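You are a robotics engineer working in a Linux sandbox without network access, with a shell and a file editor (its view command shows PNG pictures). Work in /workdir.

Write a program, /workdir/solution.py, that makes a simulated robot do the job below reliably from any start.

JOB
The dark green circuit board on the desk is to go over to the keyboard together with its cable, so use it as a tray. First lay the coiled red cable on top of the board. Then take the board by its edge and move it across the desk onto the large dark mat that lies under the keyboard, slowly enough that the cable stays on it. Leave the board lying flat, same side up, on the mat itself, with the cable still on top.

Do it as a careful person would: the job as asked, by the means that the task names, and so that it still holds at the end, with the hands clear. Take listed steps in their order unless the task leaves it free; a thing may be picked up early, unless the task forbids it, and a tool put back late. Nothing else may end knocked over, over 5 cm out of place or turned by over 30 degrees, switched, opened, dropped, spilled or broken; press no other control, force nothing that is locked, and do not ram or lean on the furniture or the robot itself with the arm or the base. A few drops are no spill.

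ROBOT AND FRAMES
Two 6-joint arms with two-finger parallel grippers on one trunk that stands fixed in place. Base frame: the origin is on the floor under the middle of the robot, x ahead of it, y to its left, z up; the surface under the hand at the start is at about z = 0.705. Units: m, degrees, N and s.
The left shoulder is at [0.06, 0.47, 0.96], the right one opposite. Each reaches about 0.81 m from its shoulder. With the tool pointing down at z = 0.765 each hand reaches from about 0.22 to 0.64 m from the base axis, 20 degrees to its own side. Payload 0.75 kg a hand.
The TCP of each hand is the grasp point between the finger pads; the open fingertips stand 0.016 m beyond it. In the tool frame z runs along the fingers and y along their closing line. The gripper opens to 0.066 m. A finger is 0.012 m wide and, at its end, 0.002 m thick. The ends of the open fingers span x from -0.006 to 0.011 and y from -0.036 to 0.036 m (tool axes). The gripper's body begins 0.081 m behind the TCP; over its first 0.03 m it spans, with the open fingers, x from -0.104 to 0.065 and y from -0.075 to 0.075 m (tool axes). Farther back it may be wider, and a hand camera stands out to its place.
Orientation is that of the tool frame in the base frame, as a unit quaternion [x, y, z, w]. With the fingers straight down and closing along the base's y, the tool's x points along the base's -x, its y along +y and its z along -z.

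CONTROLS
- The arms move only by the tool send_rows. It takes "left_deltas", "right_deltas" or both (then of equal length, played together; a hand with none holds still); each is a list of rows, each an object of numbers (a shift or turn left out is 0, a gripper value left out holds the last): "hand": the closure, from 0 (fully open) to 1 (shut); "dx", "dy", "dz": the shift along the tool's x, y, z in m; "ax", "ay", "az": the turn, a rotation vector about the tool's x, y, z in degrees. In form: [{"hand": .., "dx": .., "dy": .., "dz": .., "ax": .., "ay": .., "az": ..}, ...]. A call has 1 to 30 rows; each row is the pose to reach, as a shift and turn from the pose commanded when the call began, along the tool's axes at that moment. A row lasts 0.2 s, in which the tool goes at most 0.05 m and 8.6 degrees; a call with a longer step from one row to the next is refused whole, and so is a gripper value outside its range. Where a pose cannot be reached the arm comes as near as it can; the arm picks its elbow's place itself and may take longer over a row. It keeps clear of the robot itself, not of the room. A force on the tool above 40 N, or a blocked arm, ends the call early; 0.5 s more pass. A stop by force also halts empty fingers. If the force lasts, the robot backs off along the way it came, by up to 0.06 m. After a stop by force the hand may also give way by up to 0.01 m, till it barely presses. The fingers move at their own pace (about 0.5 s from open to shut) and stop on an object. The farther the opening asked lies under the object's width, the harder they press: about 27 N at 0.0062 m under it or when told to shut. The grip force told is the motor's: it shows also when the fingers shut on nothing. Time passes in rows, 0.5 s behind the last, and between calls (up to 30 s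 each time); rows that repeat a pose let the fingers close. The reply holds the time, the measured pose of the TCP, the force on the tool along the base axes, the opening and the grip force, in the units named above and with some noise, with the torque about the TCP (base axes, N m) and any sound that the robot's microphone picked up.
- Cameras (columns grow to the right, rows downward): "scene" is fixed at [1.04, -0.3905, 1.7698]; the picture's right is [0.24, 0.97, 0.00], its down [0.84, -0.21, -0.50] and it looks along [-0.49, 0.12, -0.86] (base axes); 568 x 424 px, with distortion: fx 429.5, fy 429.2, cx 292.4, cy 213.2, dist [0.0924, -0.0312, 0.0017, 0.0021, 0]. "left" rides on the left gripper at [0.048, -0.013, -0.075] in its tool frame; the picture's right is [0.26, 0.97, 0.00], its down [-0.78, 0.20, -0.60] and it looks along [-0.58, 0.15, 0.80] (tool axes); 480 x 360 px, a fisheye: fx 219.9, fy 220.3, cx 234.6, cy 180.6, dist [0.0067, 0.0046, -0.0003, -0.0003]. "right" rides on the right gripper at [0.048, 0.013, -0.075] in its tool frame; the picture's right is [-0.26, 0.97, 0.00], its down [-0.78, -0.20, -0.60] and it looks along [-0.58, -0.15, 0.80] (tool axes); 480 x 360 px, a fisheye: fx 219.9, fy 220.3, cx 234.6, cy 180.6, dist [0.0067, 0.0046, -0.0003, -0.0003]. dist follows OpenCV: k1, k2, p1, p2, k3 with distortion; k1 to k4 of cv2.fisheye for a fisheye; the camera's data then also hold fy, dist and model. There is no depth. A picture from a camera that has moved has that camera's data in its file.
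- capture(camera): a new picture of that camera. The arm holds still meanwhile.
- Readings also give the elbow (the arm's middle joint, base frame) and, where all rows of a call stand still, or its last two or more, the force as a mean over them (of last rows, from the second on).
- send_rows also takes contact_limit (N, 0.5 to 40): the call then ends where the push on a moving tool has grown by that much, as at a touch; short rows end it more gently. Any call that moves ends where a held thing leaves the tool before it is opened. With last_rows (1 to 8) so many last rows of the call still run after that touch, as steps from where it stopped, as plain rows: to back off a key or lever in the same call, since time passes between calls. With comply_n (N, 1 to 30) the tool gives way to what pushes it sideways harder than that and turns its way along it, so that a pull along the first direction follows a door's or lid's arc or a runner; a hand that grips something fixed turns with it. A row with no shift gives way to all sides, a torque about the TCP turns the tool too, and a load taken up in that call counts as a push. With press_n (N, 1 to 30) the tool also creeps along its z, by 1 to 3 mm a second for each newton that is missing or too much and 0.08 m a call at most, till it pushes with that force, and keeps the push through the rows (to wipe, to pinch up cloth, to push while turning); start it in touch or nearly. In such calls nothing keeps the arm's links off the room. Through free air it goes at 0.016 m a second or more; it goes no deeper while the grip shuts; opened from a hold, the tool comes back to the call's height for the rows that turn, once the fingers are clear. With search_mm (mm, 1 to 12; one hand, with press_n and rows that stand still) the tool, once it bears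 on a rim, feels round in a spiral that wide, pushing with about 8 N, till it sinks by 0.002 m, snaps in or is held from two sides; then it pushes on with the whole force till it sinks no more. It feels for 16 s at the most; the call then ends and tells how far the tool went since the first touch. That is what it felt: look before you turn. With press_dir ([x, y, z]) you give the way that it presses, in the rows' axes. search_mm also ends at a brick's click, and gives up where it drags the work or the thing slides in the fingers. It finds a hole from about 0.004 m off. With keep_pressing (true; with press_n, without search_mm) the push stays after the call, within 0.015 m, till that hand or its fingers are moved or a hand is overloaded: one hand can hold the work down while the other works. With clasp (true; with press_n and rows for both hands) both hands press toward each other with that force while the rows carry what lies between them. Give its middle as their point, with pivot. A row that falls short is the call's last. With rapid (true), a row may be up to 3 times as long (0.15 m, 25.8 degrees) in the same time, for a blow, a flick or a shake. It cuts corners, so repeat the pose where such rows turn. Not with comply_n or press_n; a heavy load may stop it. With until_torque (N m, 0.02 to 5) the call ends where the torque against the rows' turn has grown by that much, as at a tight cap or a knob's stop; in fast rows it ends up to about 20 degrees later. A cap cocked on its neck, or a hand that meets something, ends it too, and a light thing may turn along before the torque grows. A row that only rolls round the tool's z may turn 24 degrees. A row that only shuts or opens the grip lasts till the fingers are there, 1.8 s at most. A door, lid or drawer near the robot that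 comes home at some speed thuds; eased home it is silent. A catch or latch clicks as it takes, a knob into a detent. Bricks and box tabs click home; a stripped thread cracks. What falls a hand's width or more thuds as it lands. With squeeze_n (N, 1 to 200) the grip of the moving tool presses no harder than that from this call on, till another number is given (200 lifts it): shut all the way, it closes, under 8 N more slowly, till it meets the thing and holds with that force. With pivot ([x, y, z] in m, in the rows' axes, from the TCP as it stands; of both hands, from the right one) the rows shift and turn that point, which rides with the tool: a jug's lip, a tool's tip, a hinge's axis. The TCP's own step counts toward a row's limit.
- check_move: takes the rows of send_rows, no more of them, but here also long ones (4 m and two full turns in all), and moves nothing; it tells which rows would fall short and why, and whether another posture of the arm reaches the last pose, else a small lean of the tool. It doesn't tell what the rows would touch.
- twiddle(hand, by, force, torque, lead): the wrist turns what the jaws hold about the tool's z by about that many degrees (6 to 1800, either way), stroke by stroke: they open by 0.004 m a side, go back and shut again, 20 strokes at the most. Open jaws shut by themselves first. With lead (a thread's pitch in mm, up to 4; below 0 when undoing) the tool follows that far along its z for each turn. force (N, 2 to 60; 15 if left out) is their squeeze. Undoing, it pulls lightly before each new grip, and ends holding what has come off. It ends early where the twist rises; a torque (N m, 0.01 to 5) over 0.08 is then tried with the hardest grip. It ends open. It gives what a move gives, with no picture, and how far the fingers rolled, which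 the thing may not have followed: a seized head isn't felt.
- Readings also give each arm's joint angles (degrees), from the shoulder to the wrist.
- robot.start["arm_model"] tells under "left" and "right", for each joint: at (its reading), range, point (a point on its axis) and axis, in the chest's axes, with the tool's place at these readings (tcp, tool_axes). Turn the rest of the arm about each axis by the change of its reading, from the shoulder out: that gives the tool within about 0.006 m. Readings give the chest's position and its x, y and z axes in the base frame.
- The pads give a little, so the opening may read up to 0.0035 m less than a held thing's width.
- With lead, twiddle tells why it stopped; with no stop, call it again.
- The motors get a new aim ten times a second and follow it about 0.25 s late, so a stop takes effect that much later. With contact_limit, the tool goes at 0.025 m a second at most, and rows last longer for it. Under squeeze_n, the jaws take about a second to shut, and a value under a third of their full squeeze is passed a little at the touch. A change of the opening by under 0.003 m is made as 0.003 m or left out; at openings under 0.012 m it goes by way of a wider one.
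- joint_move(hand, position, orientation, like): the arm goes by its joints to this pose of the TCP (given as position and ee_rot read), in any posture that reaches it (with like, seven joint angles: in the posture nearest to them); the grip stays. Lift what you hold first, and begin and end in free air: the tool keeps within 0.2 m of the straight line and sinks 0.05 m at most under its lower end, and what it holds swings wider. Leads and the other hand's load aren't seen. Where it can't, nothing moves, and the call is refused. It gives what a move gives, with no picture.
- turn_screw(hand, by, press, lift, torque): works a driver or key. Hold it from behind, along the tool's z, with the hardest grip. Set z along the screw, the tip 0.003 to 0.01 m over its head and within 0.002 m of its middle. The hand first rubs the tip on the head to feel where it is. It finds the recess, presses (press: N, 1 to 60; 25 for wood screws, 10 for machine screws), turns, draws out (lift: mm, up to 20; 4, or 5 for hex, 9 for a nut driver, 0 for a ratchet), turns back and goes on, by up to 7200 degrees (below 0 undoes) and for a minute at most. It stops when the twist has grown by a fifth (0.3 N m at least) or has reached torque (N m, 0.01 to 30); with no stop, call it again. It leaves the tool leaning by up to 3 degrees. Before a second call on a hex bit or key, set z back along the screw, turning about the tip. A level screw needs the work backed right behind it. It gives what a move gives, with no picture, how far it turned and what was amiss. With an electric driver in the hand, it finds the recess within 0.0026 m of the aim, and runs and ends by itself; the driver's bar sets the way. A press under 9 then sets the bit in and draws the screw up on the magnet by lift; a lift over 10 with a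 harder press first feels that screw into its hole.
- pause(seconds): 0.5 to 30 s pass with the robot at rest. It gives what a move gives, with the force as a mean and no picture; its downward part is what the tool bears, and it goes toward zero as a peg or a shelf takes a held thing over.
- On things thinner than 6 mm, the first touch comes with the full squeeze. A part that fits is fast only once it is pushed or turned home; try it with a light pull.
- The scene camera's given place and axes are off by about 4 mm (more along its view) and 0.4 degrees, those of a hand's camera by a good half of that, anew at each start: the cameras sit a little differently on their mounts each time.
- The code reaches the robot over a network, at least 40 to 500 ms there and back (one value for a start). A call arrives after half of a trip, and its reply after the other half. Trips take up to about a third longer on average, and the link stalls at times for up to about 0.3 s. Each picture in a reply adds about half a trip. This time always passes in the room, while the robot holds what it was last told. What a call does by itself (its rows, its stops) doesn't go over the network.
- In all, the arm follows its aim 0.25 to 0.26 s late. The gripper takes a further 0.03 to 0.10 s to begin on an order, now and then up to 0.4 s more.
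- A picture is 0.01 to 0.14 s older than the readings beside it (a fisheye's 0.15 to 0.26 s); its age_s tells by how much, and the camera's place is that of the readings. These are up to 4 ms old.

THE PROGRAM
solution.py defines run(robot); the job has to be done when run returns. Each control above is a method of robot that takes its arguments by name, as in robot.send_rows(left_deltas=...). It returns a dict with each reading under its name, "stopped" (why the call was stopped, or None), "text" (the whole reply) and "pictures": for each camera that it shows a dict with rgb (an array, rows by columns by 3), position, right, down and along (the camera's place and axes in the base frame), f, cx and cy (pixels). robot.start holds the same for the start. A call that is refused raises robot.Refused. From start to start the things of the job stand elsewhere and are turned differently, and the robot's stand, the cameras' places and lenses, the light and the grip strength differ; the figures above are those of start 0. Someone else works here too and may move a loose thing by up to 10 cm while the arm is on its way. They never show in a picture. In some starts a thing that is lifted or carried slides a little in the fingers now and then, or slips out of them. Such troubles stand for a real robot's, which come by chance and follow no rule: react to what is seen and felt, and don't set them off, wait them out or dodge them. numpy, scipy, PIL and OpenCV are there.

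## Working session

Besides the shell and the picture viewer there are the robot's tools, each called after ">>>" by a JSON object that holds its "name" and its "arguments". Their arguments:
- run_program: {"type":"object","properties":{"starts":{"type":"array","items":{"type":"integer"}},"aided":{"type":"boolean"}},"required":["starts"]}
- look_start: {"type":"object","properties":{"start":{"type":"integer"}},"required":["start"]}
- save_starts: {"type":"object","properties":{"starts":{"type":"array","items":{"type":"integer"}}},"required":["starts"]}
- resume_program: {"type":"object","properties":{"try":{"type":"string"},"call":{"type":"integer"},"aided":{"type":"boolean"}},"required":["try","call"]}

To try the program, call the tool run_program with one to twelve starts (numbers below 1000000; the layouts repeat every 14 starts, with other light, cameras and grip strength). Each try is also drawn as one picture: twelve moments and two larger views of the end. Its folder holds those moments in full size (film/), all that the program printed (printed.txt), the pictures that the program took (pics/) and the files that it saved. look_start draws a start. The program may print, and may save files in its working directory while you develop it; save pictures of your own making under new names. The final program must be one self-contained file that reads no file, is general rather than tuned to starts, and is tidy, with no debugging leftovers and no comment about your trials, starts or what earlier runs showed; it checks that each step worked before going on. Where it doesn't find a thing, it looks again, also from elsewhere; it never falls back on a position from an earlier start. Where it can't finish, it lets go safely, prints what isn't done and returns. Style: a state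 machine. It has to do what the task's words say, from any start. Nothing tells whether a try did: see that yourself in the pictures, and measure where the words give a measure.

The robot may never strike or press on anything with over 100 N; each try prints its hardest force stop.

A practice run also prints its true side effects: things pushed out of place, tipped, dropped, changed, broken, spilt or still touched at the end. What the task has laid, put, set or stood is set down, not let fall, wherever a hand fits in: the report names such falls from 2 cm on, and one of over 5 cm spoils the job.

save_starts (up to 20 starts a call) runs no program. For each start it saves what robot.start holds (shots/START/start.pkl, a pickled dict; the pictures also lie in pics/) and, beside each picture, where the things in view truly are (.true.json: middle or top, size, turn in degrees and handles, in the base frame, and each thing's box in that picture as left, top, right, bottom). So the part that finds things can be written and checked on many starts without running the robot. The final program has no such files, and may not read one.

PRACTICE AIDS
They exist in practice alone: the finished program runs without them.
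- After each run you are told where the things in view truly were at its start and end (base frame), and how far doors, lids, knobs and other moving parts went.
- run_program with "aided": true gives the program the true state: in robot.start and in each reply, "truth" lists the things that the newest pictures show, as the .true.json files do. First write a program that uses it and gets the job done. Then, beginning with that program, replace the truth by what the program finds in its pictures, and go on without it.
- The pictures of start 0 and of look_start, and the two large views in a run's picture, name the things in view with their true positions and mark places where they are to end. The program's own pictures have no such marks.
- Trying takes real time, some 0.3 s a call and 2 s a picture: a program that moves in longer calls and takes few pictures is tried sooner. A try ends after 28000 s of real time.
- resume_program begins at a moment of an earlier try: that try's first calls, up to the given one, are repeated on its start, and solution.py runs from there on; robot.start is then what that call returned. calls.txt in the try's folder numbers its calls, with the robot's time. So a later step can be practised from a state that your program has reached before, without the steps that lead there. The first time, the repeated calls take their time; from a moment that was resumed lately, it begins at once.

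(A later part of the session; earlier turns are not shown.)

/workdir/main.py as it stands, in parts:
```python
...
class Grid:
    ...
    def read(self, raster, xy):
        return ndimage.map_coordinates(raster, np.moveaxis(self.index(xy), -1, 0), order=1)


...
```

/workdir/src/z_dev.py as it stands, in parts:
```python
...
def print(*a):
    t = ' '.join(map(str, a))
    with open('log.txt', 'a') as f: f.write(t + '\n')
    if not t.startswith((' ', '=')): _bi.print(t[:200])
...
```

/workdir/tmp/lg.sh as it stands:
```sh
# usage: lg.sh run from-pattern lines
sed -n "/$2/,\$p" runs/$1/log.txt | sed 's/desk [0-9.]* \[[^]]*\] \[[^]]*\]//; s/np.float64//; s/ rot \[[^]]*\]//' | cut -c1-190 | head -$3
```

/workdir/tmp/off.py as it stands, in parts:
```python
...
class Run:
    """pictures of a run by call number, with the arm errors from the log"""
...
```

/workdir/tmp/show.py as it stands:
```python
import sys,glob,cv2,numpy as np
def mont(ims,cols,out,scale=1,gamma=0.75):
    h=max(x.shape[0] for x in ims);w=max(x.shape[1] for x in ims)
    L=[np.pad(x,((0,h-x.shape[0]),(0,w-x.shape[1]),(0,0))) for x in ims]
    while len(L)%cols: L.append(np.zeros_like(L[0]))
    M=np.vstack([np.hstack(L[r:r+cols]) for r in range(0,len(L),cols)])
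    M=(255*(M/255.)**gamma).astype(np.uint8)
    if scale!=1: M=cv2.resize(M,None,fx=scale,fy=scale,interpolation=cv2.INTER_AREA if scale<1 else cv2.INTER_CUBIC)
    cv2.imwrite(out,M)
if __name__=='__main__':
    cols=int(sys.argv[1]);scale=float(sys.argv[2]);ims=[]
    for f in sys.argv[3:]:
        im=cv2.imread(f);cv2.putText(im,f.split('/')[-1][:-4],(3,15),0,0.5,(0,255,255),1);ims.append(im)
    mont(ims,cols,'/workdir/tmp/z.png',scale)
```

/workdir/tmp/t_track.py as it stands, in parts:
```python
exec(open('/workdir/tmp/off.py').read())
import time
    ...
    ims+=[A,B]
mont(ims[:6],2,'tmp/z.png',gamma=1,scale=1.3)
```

>>> {"name": "run_program", "arguments": {"starts": [5,1,2], "aided": true}}

```text
start 5: the program ran to its end; ended at 183 s after 71 calls; force stops 0; side effects: none; picture: runs/008_start5/film.png
truly, at the start (base frame, m): coiled cable middle [0.436, 0.021, 0.712], turned 92.0 degrees; sound card middle [0.595, 0.172, 0.714], turned -80.0 degrees; desk pad middle [0.417, -0.46, 0.696], turned -90.0 degrees; control key middle [0.486, -0.319, 0.726], slid to -0.0 (shut 0.0, open 0.004); function key middle [0.469, -0.339, 0.726], slid to -0.0 (shut 0.0, open 0.004); shift key middle [0.496, -0.337, 0.727], slid to -0.0 (shut 0.0, open 0.004); alt key middle [0.454, -0.358, 0.726], slid to -0.0 (shut 0.0, open 0.004); letter z key middle [0.476, -0.361, 0.727], slid to -0.0 (shut 0.0, open 0.004); caps lock key middle [0.514, -0.346, 0.728], slid to -0.0 (shut 0.0, open 0.004); letter x key middle [0.464, -0.375, 0.727], slid to -0.0 (shut 0.0, open 0.004); tab key middle [0.53, -0.356, 0.729], slid to -0.0 (shut 0.0, open 0.004); letter c key middle [0.452, -0.39, 0.727], slid to -0.0 (shut 0.0, open 0.004); letter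 d key middle [0.472, -0.395, 0.728], slid to -0.0 (shut 0.0, open 0.004); letter v key middle [0.44, -0.404, 0.727], slid to -0.0 (shut 0.0, open 0.004); tick key middle [0.547, -0.365, 0.73], slid to -0.0 (shut 0.0, open 0.004); letter f key middle [0.46, -0.409, 0.728], slid to -0.0 (shut 0.0, open 0.004)
truly, at the end (base frame, m): coiled cable middle [0.587, 0.165, 0.717], turned 10.0 degrees; sound card middle [0.595, 0.172, 0.714], turned -80.0 degrees; desk pad middle [0.417, -0.46, 0.696], turned -90.0 degrees; space key middle [0.404, -0.417, 0.726], slid to -0.0 (shut 0.0, open 0.004); letter n key middle [0.415, -0.433, 0.727], slid to -0.0 (shut 0.0, open 0.004); letter b key middle [0.427, -0.419, 0.727], slid to -0.0 (shut 0.0, open 0.004); letter m key middle [0.403, -0.448, 0.727], slid to -0.0 (shut 0.0, open 0.004); letter v key middle [0.44, -0.404, 0.727], slid to -0.0 (shut 0.0, open 0.004); comma key middle [0.391, -0.462, 0.727], slid to -0.0 (shut 0.0, open 0.004); second alt key middle [0.353, -0.477, 0.726], slid to -0.0 (shut 0.0, open 0.004); letter c key middle [0.452, -0.39, 0.727], slid to -0.0 (shut 0.0, open 0.004); alt key middle [0.454, -0.358, 0.726], slid to -0.0 (shut 0.0, open 0.004); dot key middle [0.378, -0.477, 0.727], slid to -0.0 (shut 0.0, open 0.004); letter h key middle [0.436, -0.438, 0.728], slid to -0.0 (shut 0.0, open 0.004); letter j key middle [0.423, -0.453, 0.728], slid to -0.0 (shut 0.0, open 0.004); letter g key middle [0.448, -0.424, 0.728], slid to -0.0 (shut 0.0, open 0.004)
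truly, parts that move: control key slides from 0 (shut) to 4 (open) mm: -0 at the start, -0 to -0 on the way, -0 at the end; function key slides from 0 (shut) to 4 (open) mm: -0 at the start, -0 to -0 on the way, -0 at the end; shift key slides from 0 (shut) to 4 (open) mm: -0 at the start, -0 to -0 on the way, -0 at the end; alt key slides from 0 (shut) to 4 (open) mm: -0 at the start, -0 to -0 on the way, -0 at the end; letter z key slides from 0 (shut) to 4 (open) mm: -0 at the start, -0 to -0 on the way, -0 at the end; caps lock key slides from 0 (shut) to 4 (open) mm: -0 at the start, -0 to -0 on the way, -0 at the end; letter x key slides from 0 (shut) to 4 (open) mm: -0 at the start, -0 to -0 on the way, -0 at the end; tab key slides from 0 (shut) to 4 (open) mm: -0 at the start, -0 to -0 on the way, -0 at the end
take_cable: the cable is no longer where it was
take_board: the board is no longer where it was
take_board: the board is no longer where it was
take_board: the board is no longer where it was
take_board: the board is no longer where it was
take_board: the board is no longer where it was
take_board: the board is no longer where it was
Not done: the board was not seen lying flat on the mat.
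end board (598.7 182.8 703.9 yaw -79.3 tilt 0.0) margins -339 372

start 1: the program ran to its end; ended at 178 s after 96 calls; force stops 0; side effects: none; picture: runs/008_start1/film.png
truly, at the start (base frame, m): coiled cable middle [0.42, 0.055, 0.712], turned -90.0 degrees; sound card middle [0.403, 0.235, 0.714], turned 135.0 degrees; desk pad middle [0.417, -0.41, 0.696], turned -90.0 degrees; control key middle [0.486, -0.269, 0.726], slid to -0.0 (shut 0.0, open 0.004); function key middle [0.469, -0.289, 0.726], slid to -0.0 (shut 0.0, open 0.004); alt key middle [0.454, -0.308, 0.726], slid to -0.0 (shut 0.0, open 0.004); shift key middle [0.496, -0.287, 0.727], slid to -0.0 (shut 0.0, open 0.004); letter z key middle [0.476, -0.311, 0.727], slid to -0.0 (shut 0.0, open 0.004); letter x key middle [0.464, -0.325, 0.727], slid to -0.0 (shut 0.0, open 0.004); caps lock key middle [0.514, -0.296, 0.728], slid to -0.0 (shut 0.0, open 0.004); letter c key middle [0.452, -0.34, 0.727], slid to -0.0 (shut 0.0, open 0.004); letter a key middle [0.497, -0.316, 0.728], slid to -0.0 (shut 0.0, open 0.004); letter s key middle [0.485, -0.33, 0.728], slid to -0.0 (shut 0.0, open 0.004); letter v key middle [0.44, -0.354, 0.727], slid to -0.0 (shut 0.0, open 0.004); space key middle [0.404, -0.367, 0.726], slid to -0.0 (shut 0.0, open 0.004); letter d key middle [0.472, -0.345, 0.728], slid to -0.0 (shut 0.0, open 0.004)
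truly, at the end (base frame, m): coiled cable middle [0.428, -0.131, 0.719], turned 0.0 degrees; sound card middle [0.421, -0.133, 0.716], turned 91.0 degrees; desk pad middle [0.417, -0.41, 0.696], turned -90.0 degrees; space key middle [0.404, -0.367, 0.726], slid to -0.0 (shut 0.0, open 0.004); second alt key middle [0.353, -0.427, 0.726], slid to -0.0 (shut 0.0, open 0.004); comma key middle [0.391, -0.412, 0.727], slid to -0.0 (shut 0.0, open 0.004); letter m key middle [0.403, -0.398, 0.727], slid to -0.0 (shut 0.0, open 0.004); dot key middle [0.378, -0.427, 0.727], slid to -0.0 (shut 0.0, open 0.004); letter n key middle [0.415, -0.383, 0.727], slid to -0.0 (shut 0.0, open 0.004); slash key middle [0.366, -0.441, 0.727], slid to -0.0 (shut 0.0, open 0.004); letter b key middle [0.427, -0.369, 0.727], slid to -0.0 (shut 0.0, open 0.004); menu key middle [0.338, -0.446, 0.726], slid to -0.0 (shut 0.0, open 0.004); letter k key middle [0.411, -0.417, 0.728], slid to -0.0 (shut 0.0, open 0.004); letter l key middle [0.399, -0.432, 0.728], slid to -0.0 (shut 0.0, open 0.004); letter j key middle [0.423, -0.403, 0.728], slid to -0.0 (shut 0.0, open 0.004); semicolon key middle [0.387, -0.446, 0.728], slid to -0.0 (shut 0.0, open 0.004)
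truly, parts that move: control key slides from 0 (shut) to 4 (open) mm: -0 at the start, -0 to -0 on the way, -0 at the end; function key slides from 0 (shut) to 4 (open) mm: -0 at the start, -0 to -0 on the way, -0 at the end; alt key slides from 0 (shut) to 4 (open) mm: -0 at the start, -0 to -0 on the way, -0 at the end; shift key slides from 0 (shut) to 4 (open) mm: -0 at the start, -0 to -0 on the way, -0 at the end; letter z key slides from 0 (shut) to 4 (open) mm: -0 at the start, -0 to -0 on the way, -0 at the end; letter x key slides from 0 (shut) to 4 (open) mm: -0 at the start, -0 to -0 on the way, -0 at the end; caps lock key slides from 0 (shut) to 4 (open) mm: -0 at the start, -0 to -0 on the way, -0 at the end; letter c key slides from 0 (shut) to 4 (open) mm: -0 at the start, -0 to -0 on the way, -0 at the end
Done: the board lies on the mat with the cable on top.
end board (423.0 -135.8 707.1 yaw 90.1 tilt 0.3) margins 29 27

start 2: the program ran to its end; ended at 128 s after 68 calls; force stops 0; side effects: none; picture: runs/008_start2/film.png
truly, at the start (base frame, m): coiled cable middle [0.437, 0.118, 0.712], turned -67.0 degrees; sound card middle [0.491, 0.32, 0.714], turned -114.0 degrees; desk pad middle [0.417, -0.36, 0.696], turned -90.0 degrees; control key middle [0.486, -0.219, 0.726], slid to -0.0 (shut 0.0, open 0.004); function key middle [0.47, -0.239, 0.726], slid to -0.0 (shut 0.0, open 0.004); alt key middle [0.454, -0.258, 0.726], slid to -0.0 (shut 0.0, open 0.004); shift key middle [0.496, -0.237, 0.727], slid to -0.0 (shut 0.0, open 0.004); letter z key middle [0.476, -0.261, 0.727], slid to -0.0 (shut 0.0, open 0.004); letter x key middle [0.464, -0.275, 0.727], slid to -0.0 (shut 0.0, open 0.004); caps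 lock key middle [0.514, -0.246, 0.728], slid to -0.0 (shut 0.0, open 0.004); letter a key middle [0.497, -0.266, 0.728], slid to -0.0 (shut 0.0, open 0.004); letter c key middle [0.452, -0.29, 0.727], slid to -0.0 (shut 0.0, open 0.004); letter s key middle [0.485, -0.28, 0.728], slid to -0.0 (shut 0.0, open 0.004); tab key middle [0.53, -0.256, 0.729], slid to -0.0 (shut 0.0, open 0.004); letter v key middle [0.44, -0.304, 0.727], slid to -0.0 (shut 0.0, open 0.004); letter d key middle [0.472, -0.295, 0.728], slid to -0.0 (shut 0.0, open 0.004)
truly, at the end (base frame, m): coiled cable middle [0.421, -0.082, 0.719], turned 0.0 degrees; sound card middle [0.416, -0.086, 0.716], turned 91.0 degrees; desk pad middle [0.417, -0.36, 0.696], turned -90.0 degrees; second alt key middle [0.353, -0.377, 0.726], slid to -0.0 (shut 0.0, open 0.004); menu key middle [0.338, -0.396, 0.726], slid to -0.0 (shut 0.0, open 0.004); slash key middle [0.366, -0.391, 0.727], slid to -0.0 (shut 0.0, open 0.004); dot key middle [0.378, -0.377, 0.727], slid to -0.0 (shut 0.0, open 0.004); comma key middle [0.391, -0.362, 0.727], slid to -0.0 (shut 0.0, open 0.004); semicolon key middle [0.387, -0.396, 0.728], slid to -0.0 (shut 0.0, open 0.004); second shift key middle [0.343, -0.419, 0.727], slid to -0.0 (shut 0.0, open 0.004); quote key middle [0.375, -0.411, 0.728], slid to -0.0 (shut 0.0, open 0.004); letter l key middle [0.399, -0.382, 0.728], slid to -0.0 (shut 0.0, open 0.004); second control key middle [0.321, -0.416, 0.726], slid to -0.0 (shut 0.0, open 0.004); letter m key middle [0.403, -0.348, 0.727], slid to -0.0 (shut 0.0, open 0.004); letter k key middle [0.411, -0.367, 0.728], slid to -0.0 (shut 0.0, open 0.004); enter key middle [0.355, -0.435, 0.728], slid to -0.0 (shut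 0.0, open 0.004)
truly, parts that move: control key slides from 0 (shut) to 4 (open) mm: -0 at the start, -0 to -0 on the way, -0 at the end; function key slides from 0 (shut) to 4 (open) mm: -0 at the start, -0 to -0 on the way, -0 at the end; alt key slides from 0 (shut) to 4 (open) mm: -0 at the start, -0 to -0 on the way, -0 at the end; shift key slides from 0 (shut) to 4 (open) mm: -0 at the start, -0 to -0 on the way, -0 at the end; letter z key slides from 0 (shut) to 4 (open) mm: -0 at the start, -0 to -0 on the way, -0 at the end; letter x key slides from 0 (shut) to 4 (open) mm: -0 at the start, -0 to -0 on the way, -0 at the end; caps lock key slides from 0 (shut) to 4 (open) mm: -0 at the start, -0 to -0 on the way, -0 at the end; letter a key slides from 0 (shut) to 4 (open) mm: -0 at the start, -0 to -0 on the way, -0 at the end
Done: the board lies on the mat with the cable on top.
end board (412.0 -99.9 704.9 yaw 89.7 tilt 0.4) margins 32 24
```

```bash
cd /workdir; sh tmp/lg.sh 008_start5 '== take_cable' 48; python3 - <<'E'
exec(open('/workdir/tmp/off.py').read())
R=Run('008_start5');print(list(R.pics))
cs=[c for c in R.pics if 19<c<52]
ims=[cv2.putText(cv2.imread(R.pics[c]),str(c),(3,15),0,0.5,(0,255,255),1) for c in cs[:12]]
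mont(ims,4,'tmp/z.png')
E
```

```text
== take_cable call 16 t 36
   18 cable (442.8 10.2 704.3 yaw 95.1 tilt 0.0) rel (139.9 -185.1 0.0 yaw 174.5 tilt 0.0)
  cable way left grip (12.7 25.5 20.5 yaw 155.0 tilt 20.0) seat (0.0 10.0 5.0 yaw -90.0 tilt 0.0) reach 0.543 0.561
   20 l to (416.2 20.6 784.8 yaw -109.9 tilt 20.0) miss [ 2.9 -1.8  3.6] F [ 2 -2  5] gap 65.9
   21 cable (435.8 61.4 704.3 yaw 0.0 tilt 0.0) rel (88.3 -182.5 0.0 yaw 79.4 tilt 0.0)
take_cable: the cable is no longer where it was
== recover call 21 t 48
== inspect call 21 t 48
   24 board [31, 0.2] True True (598.8 182.3 704.2 yaw -79.3 tilt 0.0)   T:c 431,77,712 y89 t0 s 595,172,714 y-80 t0
   24 cable None None
== take_cable call 24 t 57
   26 cable (435.3 65.9 704.2 yaw 90.9 tilt 0.0) rel (83.9 -182.3 0.0 yaw 170.2 tilt 0.0)
  cable way left grip (13.6 25.1 19.5 yaw -25.0 tilt 10.0) seat (0.0 -28.0 5.0 yaw 90.0 tilt 0.0) reach 0.541 0.551
   27 l to (409.9 79.0 783.7 yaw 65.9 tilt 10.0) miss [ 1.  -0.2  0.1] F [ 3 -2  6] gap 65.9
   28 cable (435.5 65.8 704.2 yaw 91.0 tilt 0.0) rel (84.0 -182.1 0.0 yaw 170.3 tilt 0.0)
   29 l to (410.2 78.9 753.7 yaw 65.9 tilt 10.0) miss [-0.7  0.3  0. ] F [-1  1  5] gap 28.0
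   30 cable (435.3 65.2 704.2 yaw 100.1 tilt 0.0) rel (84.5 -182.5 0.0 yaw 179.4 tilt 0.0)
   31 l to (409.9 78.4 723.7 yaw 65.9 tilt 10.0) miss [ 1.4 -0.9  1. ] F [-12  15   7] gap 28.0
   32 cable (434.5 65.3 704.2 yaw 98.6 tilt 0.0) rel (84.3 -183.3 0.0 yaw 177.8 tilt 0.0)
   33 gap 0.0 -> 11.3 force 27.2 hand (412.1 77.7 724.6 yaw 65.8 tilt 10.2)
   34 l to (412.1 77.7 754.6 yaw 65.8 tilt 10.2) miss [-0.2  0.5 -2. ] F [ 16 -17 -10] gap 11.3
== lay_cable call 34 t 75
   35 l to (579.4 202.0 754.7 yaw -14.4 tilt 10.0) miss [-2.4 -2.5 -1.7] F [-22  10   4] gap 11.3
   36 watch True [10, 0.8] (597.9 182.1 704.2 yaw -79.3 tilt 0.0)
   37 l to (578.5 201.8 729.7 yaw -14.4 tilt 10.0) miss [ 0.2 -2.2  0.8] F [-15   7   6] gap 11.3
   38 gap 28.0 -> 28.4 force 0.1 hand (579.5 199.5 730.6 yaw -14.0 tilt 10.5)
   39 l to (579.5 199.5 760.6 yaw -14.0 tilt 10.5) miss [-2.2 -0.2 -2. ] F [ 20 -11 -10] gap 28.4
== inspect call 39 t 87
   42 board [22, 0.3] True True (598.7 182.4 704.2 yaw -79.3 tilt 0.0)   T:c 587,165,717 y10 t0 s 595,172,714 y-80 t0
   42 cable (571.3 171.4 708.2 yaw 12.3 tilt 0.0) rel (5.7 -29.0 4.0 yaw 91.6 tilt 0.0)
== take_board call 42 t 92
  way left grip (-44.5 78.8 23.4 yaw 3.6 tilt 28.0) to (460.0 182.4 704.2 yaw -79.3 tilt 0.0) rows 15 lift 0.0 reach 0.561 0.432 margins -343 376 room 11
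   43 l to (667.8 240.7 787.7 yaw -75.7 tilt 28.0) miss [-1.1  0.1 -1.6] F [1 0 5] gap 65.9
   44 board [8, 0.5] False True (598.7 182.4 704.2 yaw -79.3 tilt 0.0)   T:c 587,165,717 y10 t0 s 595,172,714 y-80 t0
take_board: the board is no longer where it was
== recover call 44 t 99
== inspect call 44 t 99
   47 board [21, 0.3] True True (598.6 182.4 704.2 yaw -79.3 tilt 0.0)   T:c 587,165,717 y10 t0 s 595,172,714 y-80 t0
   47 cable (571.3 171.3 708.2 yaw 11.9 tilt 0.0) rel (5.8 -28.9 4.0 yaw 91.1 tilt 0.0)
== take_board call 47 t 107
  way left grip (-44.5 78.8 23.4 yaw 3.6 tilt 28.0) to (460.0 182.4 704.2 yaw -79.3 tilt 0.0) rows 15 lift 0.0 reach 0.561 0.432 margins -343 376 room 11
   48 l to (667.7 240.7 787.6 yaw -75.7 tilt 28.0) miss [-2.3  0.6 -1.8] F [2 0 5] gap 65.9
   49 board [8, 0.4] False True (598.6 182.4 704.2 yaw -79.3 tilt 0.0)   T:c 587,165,717 y10 t0 s 595,172,714 y-80 t0
take_board: the board is no longer where it was
== recover call 49 t 114
== inspect call 49 t 114
   52 board [21, 0.3] True True (598.5 182.6 704.0 yaw -79.4 tilt 0.0)   T:c 587,165,717 y10 t0 s 595,172,714 y-80 t0
   52 cable (571.2 171.6 708.0 yaw 12.2 tilt 0.0) rel (5.8 -28.8 4.0 yaw 91.6 tilt 0.0)
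[3, 5, 8, 10, 12, 14, 16, 18, 21, 24, 26, 28, 30, 32, 36, 42, 44, 47, 49, 52, 54, 57, 59, 62, 64, 67, 69]
```

View /workdir/tmp/z.png

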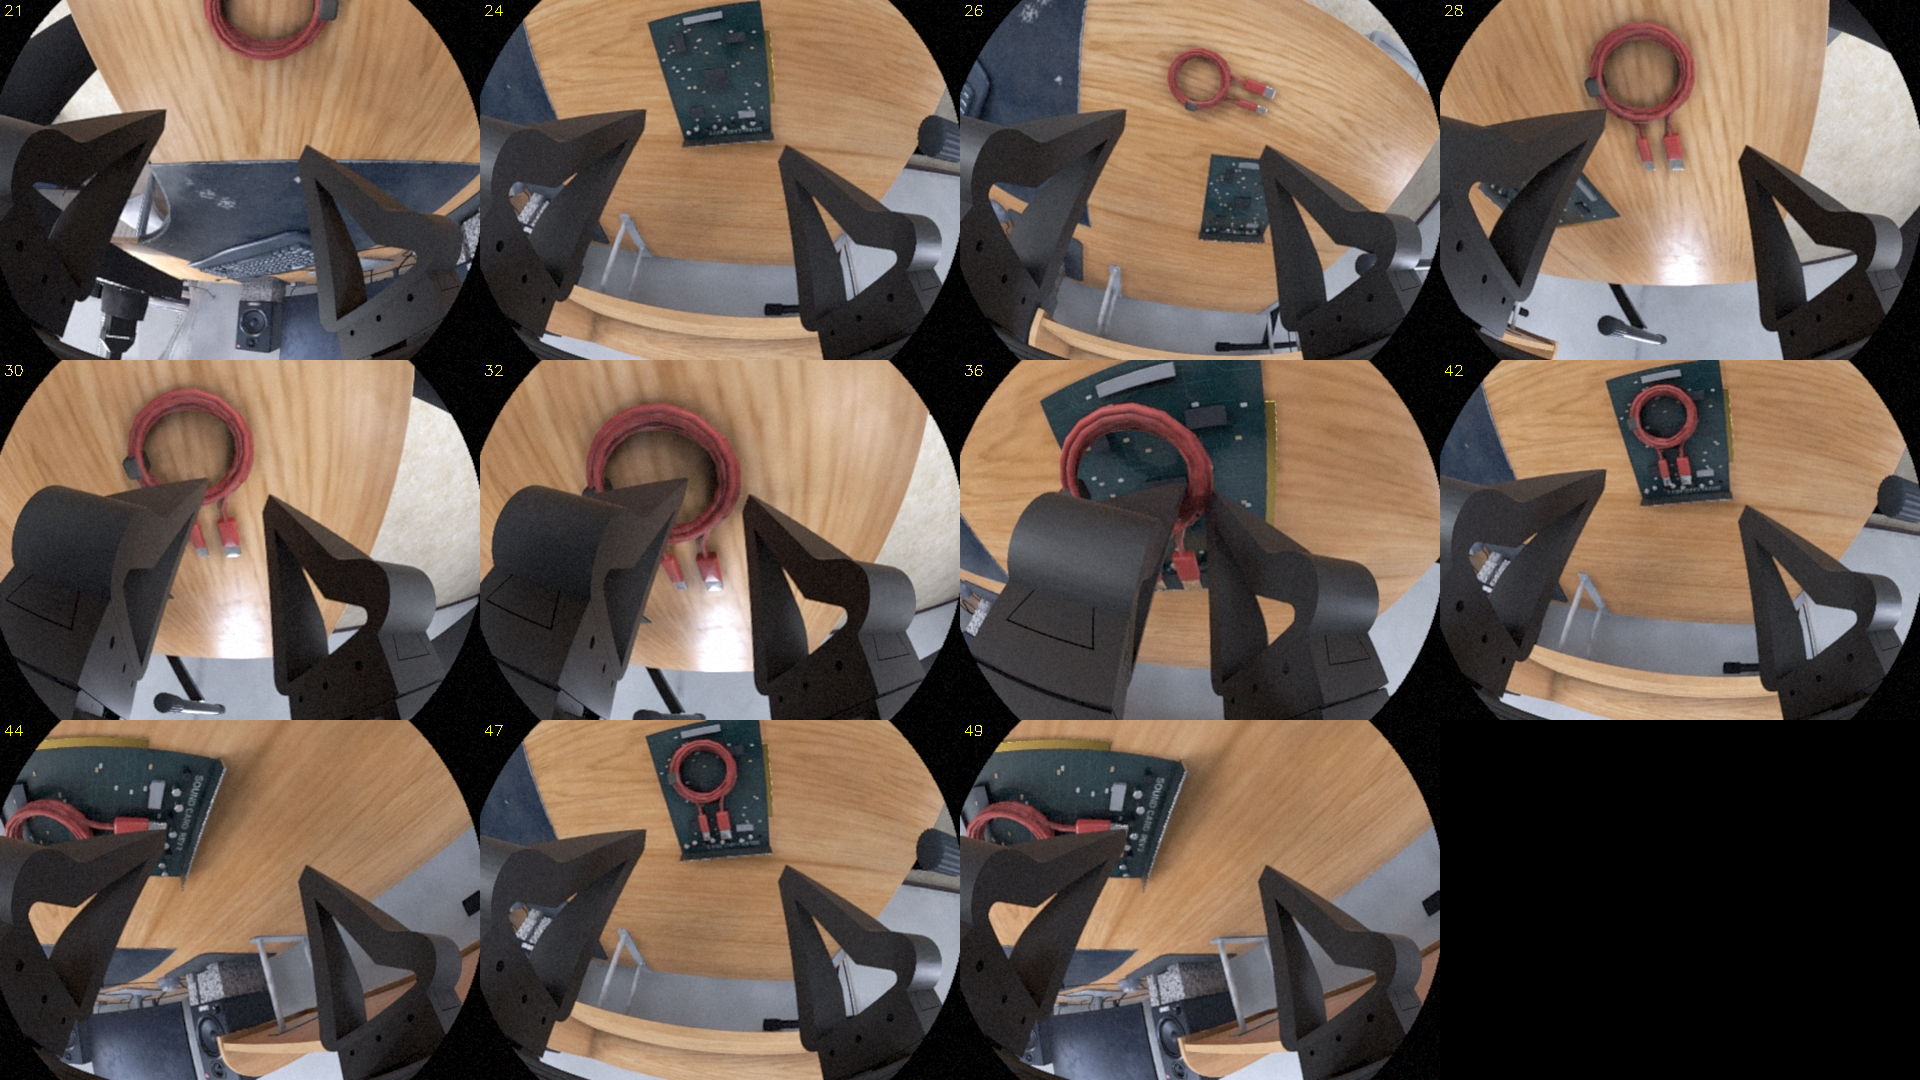

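```bash
cd /workdir && wc -l src/*.py && cat src/f_job.py
```

```text
  170 src/a_geometry.py
  286 src/b_vision.py
   92 src/c_map.py
  270 src/d_arm.py
  188 src/e_plan.py
  370 src/f_job.py
   72 src/z_dev.py
 1448 total
# ---------------------------------------------------------------- the job

class Job:
    """The state machine: each state is a method that returns the next one."""

    MAX_SETBACKS = 12
    MAX_INSPECTIONS = 20

    def __init__(self, robot):
        self.robot = robot
        self.left, self.right = self.arms = Arm(robot, "left"), Arm(robot, "right")
        self.estimator = Estimator(self.arms)
        self.map = DeskMap()
        self.planner = Planner(self.arms, self.map)
        self.arm = self.left
        self.calibrated = set()
        self.board = self.cable = None
        self.grip = self.seat = self.route = self.lift = self.face = None
        self.holding = None
        self.mapped = self.lies_flat = self.cable_laid = self.board_delivered = False
        self.inspections = 0

    def run(self):
        state, setbacks = self.survey, 0
        while state:
            try:
                state = state()
            except (Setback, self.robot.Refused) as trouble:
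                print(f"{state.__name__}: {trouble}")
                setbacks += 1
                if setbacks > self.MAX_SETBACKS + 3:
                    break
                state = self.recover if setbacks < self.MAX_SETBACKS else self.finish
        if not self.cable_laid:
            print("Not done: the cable was not seen lying on the board.")
        if not self.board_delivered:
            print("Not done: the board was not seen lying flat on the mat.")
        if self.cable_laid and self.board_delivered:
            print("Done: the board lies on the mat with the cable on top.")

    # ---- moving about

    def travel(self, goal, gap=None):
        """Go to the goal by way of the height at which nothing is in the way."""
        arm = self.arm
        arm.rise(TRAVEL_HEIGHT)
        above = goal.raised(max(0.0, TRAVEL_HEIGHT - goal.p[2]))
        arm.follow(arm.line(arm.hand, above) + arm.line(above, goal), gap)

    def park(self, arm):
        if not arm.parked:
            arm.rise(TRAVEL_HEIGHT)
            place = (0.34, 0.36 * np.sign(arm.shoulder[1]), 0.98)
            arm.move(Pose(place, hand_down(0)), gap=FULL_GAP)
            arm.parked = True

    def use(self, arm):
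        """Make this the working arm, with the other out of its way."""
        self.park(self.left if arm is self.right else self.right)
        self.arm = arm

    def nearest_arm(self, point):
        distance = {arm: np.linalg.norm(point - arm.shoulder) for arm in self.arms}
        distance[self.arm] -= 0.15
        return min(self.arms, key=distance.get)

    # ---- looking

    def scene(self):
        picture = self.robot.capture(camera="scene")["pictures"]["scene"]
        return View(picture, camera_pose(picture))

    def sight_board(self, view, joints, search=True):
        """Find the board in a hand's picture and calibrate on it; tells if it was there."""
        desk = self.estimator.desk
        fit = self.board and fit_board(view, self.board)
        if not fit and search:
            guesses = (guess for _, guess in board_candidates(view, desk))
            fit = next(filter(None, (fit_board(view, guess) for guess in guesses)), None)
        if not fit:
            return False
        on_wood = self.map.corner is None or self.map.off_mat(fit[0])
        board = self.estimator.sight(self.arm, joints, *fit, on_wood)
        self.lies_flat = board is not None
        self.board = board or fit[0]
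        return True

    def keep_face(self, view):
        """Keep the face of the board just sighted; gives the view as now calibrated."""
        view = self.arm.view(view.picture)[0]
        self.face = BoardFace(view, self.board)
        return view

    def track_board(self, view):
        """Tells from close by whether the board still lies where it did."""
        seen = self.face.track(view, self.board)
        if seen:
            self.board = Pose.level(*seen.p[:2], self.board.p[2], seen.yaw)
        return bool(seen)

    def board_leads(self):
        """Places at which to look for the board, the most likely first."""
        if self.board:
            yield self.board.p
        for _, guess in board_candidates(self.scene(), self.estimator.desk, count=2):
            yield guess.p
        yield from self.search_pattern()

    def search_pattern(self):
        for y, x in itertools.product((0.3, 0.1, -0.12), (0.38, 0.55)):
            yield np.array([x, y, self.estimator.desk])

    def look_at(self, point, twist=0.0, tilt=0.0, distance=0.17):
        point = np.clip(point, (0.3, -0.3, 0), (0.7, 0.5, 1))
        self.travel(self.arm.looking_at(point, distance, twist, tilt), gap=FULL_GAP)
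        return self.arm.look()

    def locate_board(self):
        """Look at the board from above; gives the picture."""
        for point in self.board_leads():
            self.use(self.nearest_arm(point))
            for _ in range(2):
                view, joints = self.look_at(point, twist=-heading(point - self.arm.shoulder) / 2)
                if not self.sight_board(view, joints):
                    break
                if np.linalg.norm(self.board.p[:2] - point[:2]) < 0.04:
                    return self.keep_face(view)
                point = self.board.p
        raise Setback("the board is not found")

    def calibrate(self):
        """See the board with the wrist in several postures."""
        seen = [self.sight_board(*self.look_at(self.board.p, twist, tilt))
                for twist, tilt in ((-1.0, 0.0), (1.0, 0.3), (0.0, 0.5))]
        if sum(seen) < 2:
            raise Setback("the board is not seen well enough to calibrate on it")
        self.calibrated.add(self.arm)
        self.mapped = False

    def map_desk(self):
        """Map the mat and the keyboard with the working hand, or else with the other one."""
        for arm in (self.arm, self.left if self.arm is self.right else self.right):
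            self.use(arm)
            side = 0.0 if self.map.corner is None else self.map.corner[1]
            views = []
            for x in (0.33, 0.45, 0.57):
                point = np.array([x, side - 0.11, self.estimator.desk])
                views.append(self.look_at(point, -heading(point - arm.shoulder), distance=0.23)[0])
            self.mapped = self.map.update(views, self.estimator.desk, self.board)
            if self.mapped:
                return
        raise Setback("the mat and the keyboard are not found")

    def sight_cable(self, view, area=WORK_AREA):
        """The cable's pose in this picture, on the desk or on the board, or None."""
        found = find_cable(view, self.estimator.desk, area)
        if found and (abs(self.board.inverse().at(found[1].p)[:2]) < BOARD_HALF).all():
            found = find_cable(view, self.board.p[2] + 4 * MM, square(found[1].p, 0.08))
        return found[1] if found and found[0] > 0.2 else None

    def cable_leads(self):
        if self.cable:
            yield self.cable.p
        found = find_cable(self.scene(), self.estimator.desk)
        if found:
            yield found[1].p
        yield from self.search_pattern()

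    def locate_cable(self):
        for point in self.cable_leads():
            self.use(self.nearest_arm(point))
            for _ in range(2):
                cable = self.sight_cable(self.look_at(point, -heading(point - self.arm.shoulder))[0])
                if not cable:
                    break
                if np.linalg.norm(cable.p[:2] - point[:2]) < 0.03:
                    return cable
                point = cable.p
        raise Setback("the cable is not found")

    def watch_cable(self, allowed):
        """Make sure from close by that the cable still lies where it did."""
        seen = self.sight_cable(self.arm.look()[0], square(self.cable.p, 0.08))
        if not seen or np.linalg.norm(seen.p[:2] - self.cable.p[:2]) > allowed:
            self.cable = seen or self.cable
            raise Setback("the cable is no longer where it was")
        self.cable = Pose(seen.p, self.cable.R)

    def watch_board(self):
        view = self.arm.look()[0]
        if not self.track_board(view):
            raise Setback("the board is no longer where it was")
        self.keep_face(view)

    # ---- holding

    def cable_in_hand(self):
        return self.arm.gap > 2 * MM

    def board_in_hand(self):
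        """Measure from the hand's picture how the board sits in the fingers, if it is near them."""
        hand = self.arm.hand
        seen = self.face.track(self.arm.look()[0], hand * self.grip.inverse())
        if seen:
            self.grip, self.board = seen.inverse() * hand, seen
        return bool(seen)

    def check_hold(self):
        if not self.board_in_hand():
            raise Setback("the board has left the hand")
        x, y, z = self.grip.at(TIP)
        if abs(x) > BOARD_HALF[0] or abs(y - BRACKET_Y) > 7 * MM or z > BRACKET_HEIGHT - 6 * MM:
            raise Setback("the board is slipping from the fingers")

    def carry(self, steps, height, stride=10 * MM):
        """Take the held board through these poses, that high above them."""
        hands = [(step * self.grip).raised(height) for step in steps]
        self.arm.follow(self.arm.line(self.arm.hand, hands[0], stride) + hands[1:], free=height > 0)
        self.check_hold()

    def let_go(self):
        if self.holding == "board":
            board = self.arm.hand * self.grip.inverse()
            self.board = Pose.level(*board.p[:2], self.estimator.desk, board.yaw)
            self.estimator.forget_board()
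        self.arm.set_gap(CABLE_GAP if self.holding == "cable" else BRACKET_GAP)
        self.holding = None
        self.arm.move(self.arm.hand.raised(CABLE_HOVER), stride=8 * MM, free=False)

    def put_down(self):
        """Set down what is in the hand: the cable where it came from, the board where it is."""
        arm = self.arm
        try:
            if self.holding == "cable" and self.cable_in_hand():
                goal = self.cable * self.grip
                arm.move(goal.raised(CABLE_HOVER), stride=15 * MM, free=False)
                arm.move(goal, stride=5 * MM, free=False)
            elif self.holding == "board" and self.board_in_hand():
                height = self.board.p[2] - self.estimator.desk - MAT_THICKNESS / 2
                arm.move(arm.hand.raised(-max(0.0, height)), stride=3 * MM, free=False)
        finally:
            if self.holding:
                self.let_go()

    # ---- states

    def survey(self):
        """Get a first idea of where things are, calibrate and map the desk."""
        pictures = self.robot.start["pictures"]
        views = [View(pictures["scene"], camera_pose(pictures["scene"])),
                 self.left.view(pictures["left"])[0]]
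        candidates = [board_candidates(view, DESK_HEIGHT)[0] for view in views]
        self.board = max(candidates, key=lambda candidate: candidate[0])[1]
        found = [found for found in (find_cable(view, DESK_HEIGHT) for view in views) if found]
        self.cable = max(found, key=lambda found: found[0])[1] if found else None
        return self.inspect

    def inspect(self):
        """See how things stand and choose what is to be done next."""
        self.inspections += 1
        if self.inspections > self.MAX_INSPECTIONS:
            return self.finish
        self.cable_laid = self.board_delivered = False
        view = self.locate_board()
        cable = self.sight_cable(view, square(self.board.p, 0.13))
        self.cable = cable or self.cable
        self.cable_laid = bool(cable) and lies_on(cable, self.board)
        if self.arm not in self.calibrated:
            self.calibrate()
        if not self.mapped:
            self.map_desk()
        self.board_delivered = (self.lies_flat and self.map.mat_margin(self.board) > 5 * MM
                                and self.map.keyboard_margin(self.board) > 0)
        if not self.cable_laid:
            return self.take_cable
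        return self.finish if self.board_delivered else self.take_board

    def change_arm(self):
        self.calibrate()
        return self.inspect

    def take_cable(self):
        self.cable = self.locate_cable()
        arm, self.grip, self.seat = self.planner.cable_way(self.cable, self.board)
        self.use(arm)
        if arm not in self.calibrated:
            return self.change_arm
        self.travel((self.cable * self.grip).raised(0.06), gap=FULL_GAP)
        self.watch_cable(0.02)
        arm.hover((self.cable * self.grip).raised(CABLE_HOVER), CABLE_GAP)
        self.watch_cable(0.008)
        arm.descend(self.cable * self.grip)
        self.watch_cable(0.007)
        if np.linalg.norm(arm.miss(self.cable * self.grip)) > 7 * MM:
            raise Setback("the fingers did not get down round the coil")
        self.holding = "cable"
        self.grip = self.cable.inverse() * arm.hand
        arm.set_gap(0.0)
        arm.move(arm.hand.raised(CABLE_HOVER), stride=8 * MM)
        if not self.cable_in_hand():
            raise Setback("the cable is not in the hand")
        return self.lay_cable

    def lay_cable(self):
        arm = self.arm
        for _ in range(4):
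            arm.move((self.board * self.seat * self.grip).raised(CABLE_HOVER - self.seat.p[2]),
                     stride=15 * MM)
            if not self.cable_in_hand():
                raise Setback("the cable has slipped out")
            view, joints = arm.look()
            if not (self.track_board(view) or self.sight_board(view, joints)):
                raise Setback("the board is not under the cable")
            goal = self.board * self.seat * self.grip
            if np.linalg.norm(arm.miss(goal)[:2]) < 8 * MM:
                arm.move(goal, stride=5 * MM, free=False)
                self.cable = self.board * self.seat
                self.let_go()
                return self.inspect
        raise Setback("the cable can't be brought over the board")

    def take_board(self):
        arm, self.grip, self.route, self.lift = self.planner.board_way(self.board, self.estimator.desk)
        self.use(arm)
        if arm not in self.calibrated:
            return self.change_arm
        self.travel((self.board * self.grip).raised(0.06), gap=FULL_GAP)
        view, joints = arm.look()
        if (not self.sight_board(view, joints, search=False)
                or np.linalg.norm(self.board.p[:2] - self.route[0].p[:2]) > 0.02):
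            raise Setback("the board is no longer where it was")
        self.keep_face(view)
        arm.hover((self.board * self.grip).raised(BRACKET_HEIGHT + 4 * MM), BRACKET_GAP)
        self.watch_board()
        arm.descend(self.board * self.grip)
        self.watch_board()
        miss = self.board.R.T @ arm.miss(self.board * self.grip)
        if abs(miss[0]) > 0.012 or abs(miss[1]) > 5 * MM or miss[2] > 4 * MM:
            raise Setback("the fingers did not get down round the bracket")
        self.holding = "board"
        self.grip = self.board.inverse() * arm.hand
        arm.set_gap(0.0)
        self.check_hold()
        return self.move_board

    def move_board(self):
        self.estimator.forget_board()
        for _ in range(3 if self.lift else 0):
            self.carry(self.route[:1], self.lift, stride=3 * MM)
            if self.board.at(BOARD_RIM)[:, 2].min() > self.route[0].p[2] + self.lift / 2:
                break
        for leg in np.array_split(self.route[1:], len(self.route) // 12 + 1):
            self.carry(leg, self.lift)
        self.carry(self.route[-1:], -MM, stride=3 * MM)
        self.let_go()
        return self.inspect

    def recover(self):
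        self.put_down()
        self.estimator.forget_board()
        return self.inspect

    def finish(self):
        self.put_down()
        self.park(self.arm)
        return None


def run(robot):
    Job(robot).run()
```

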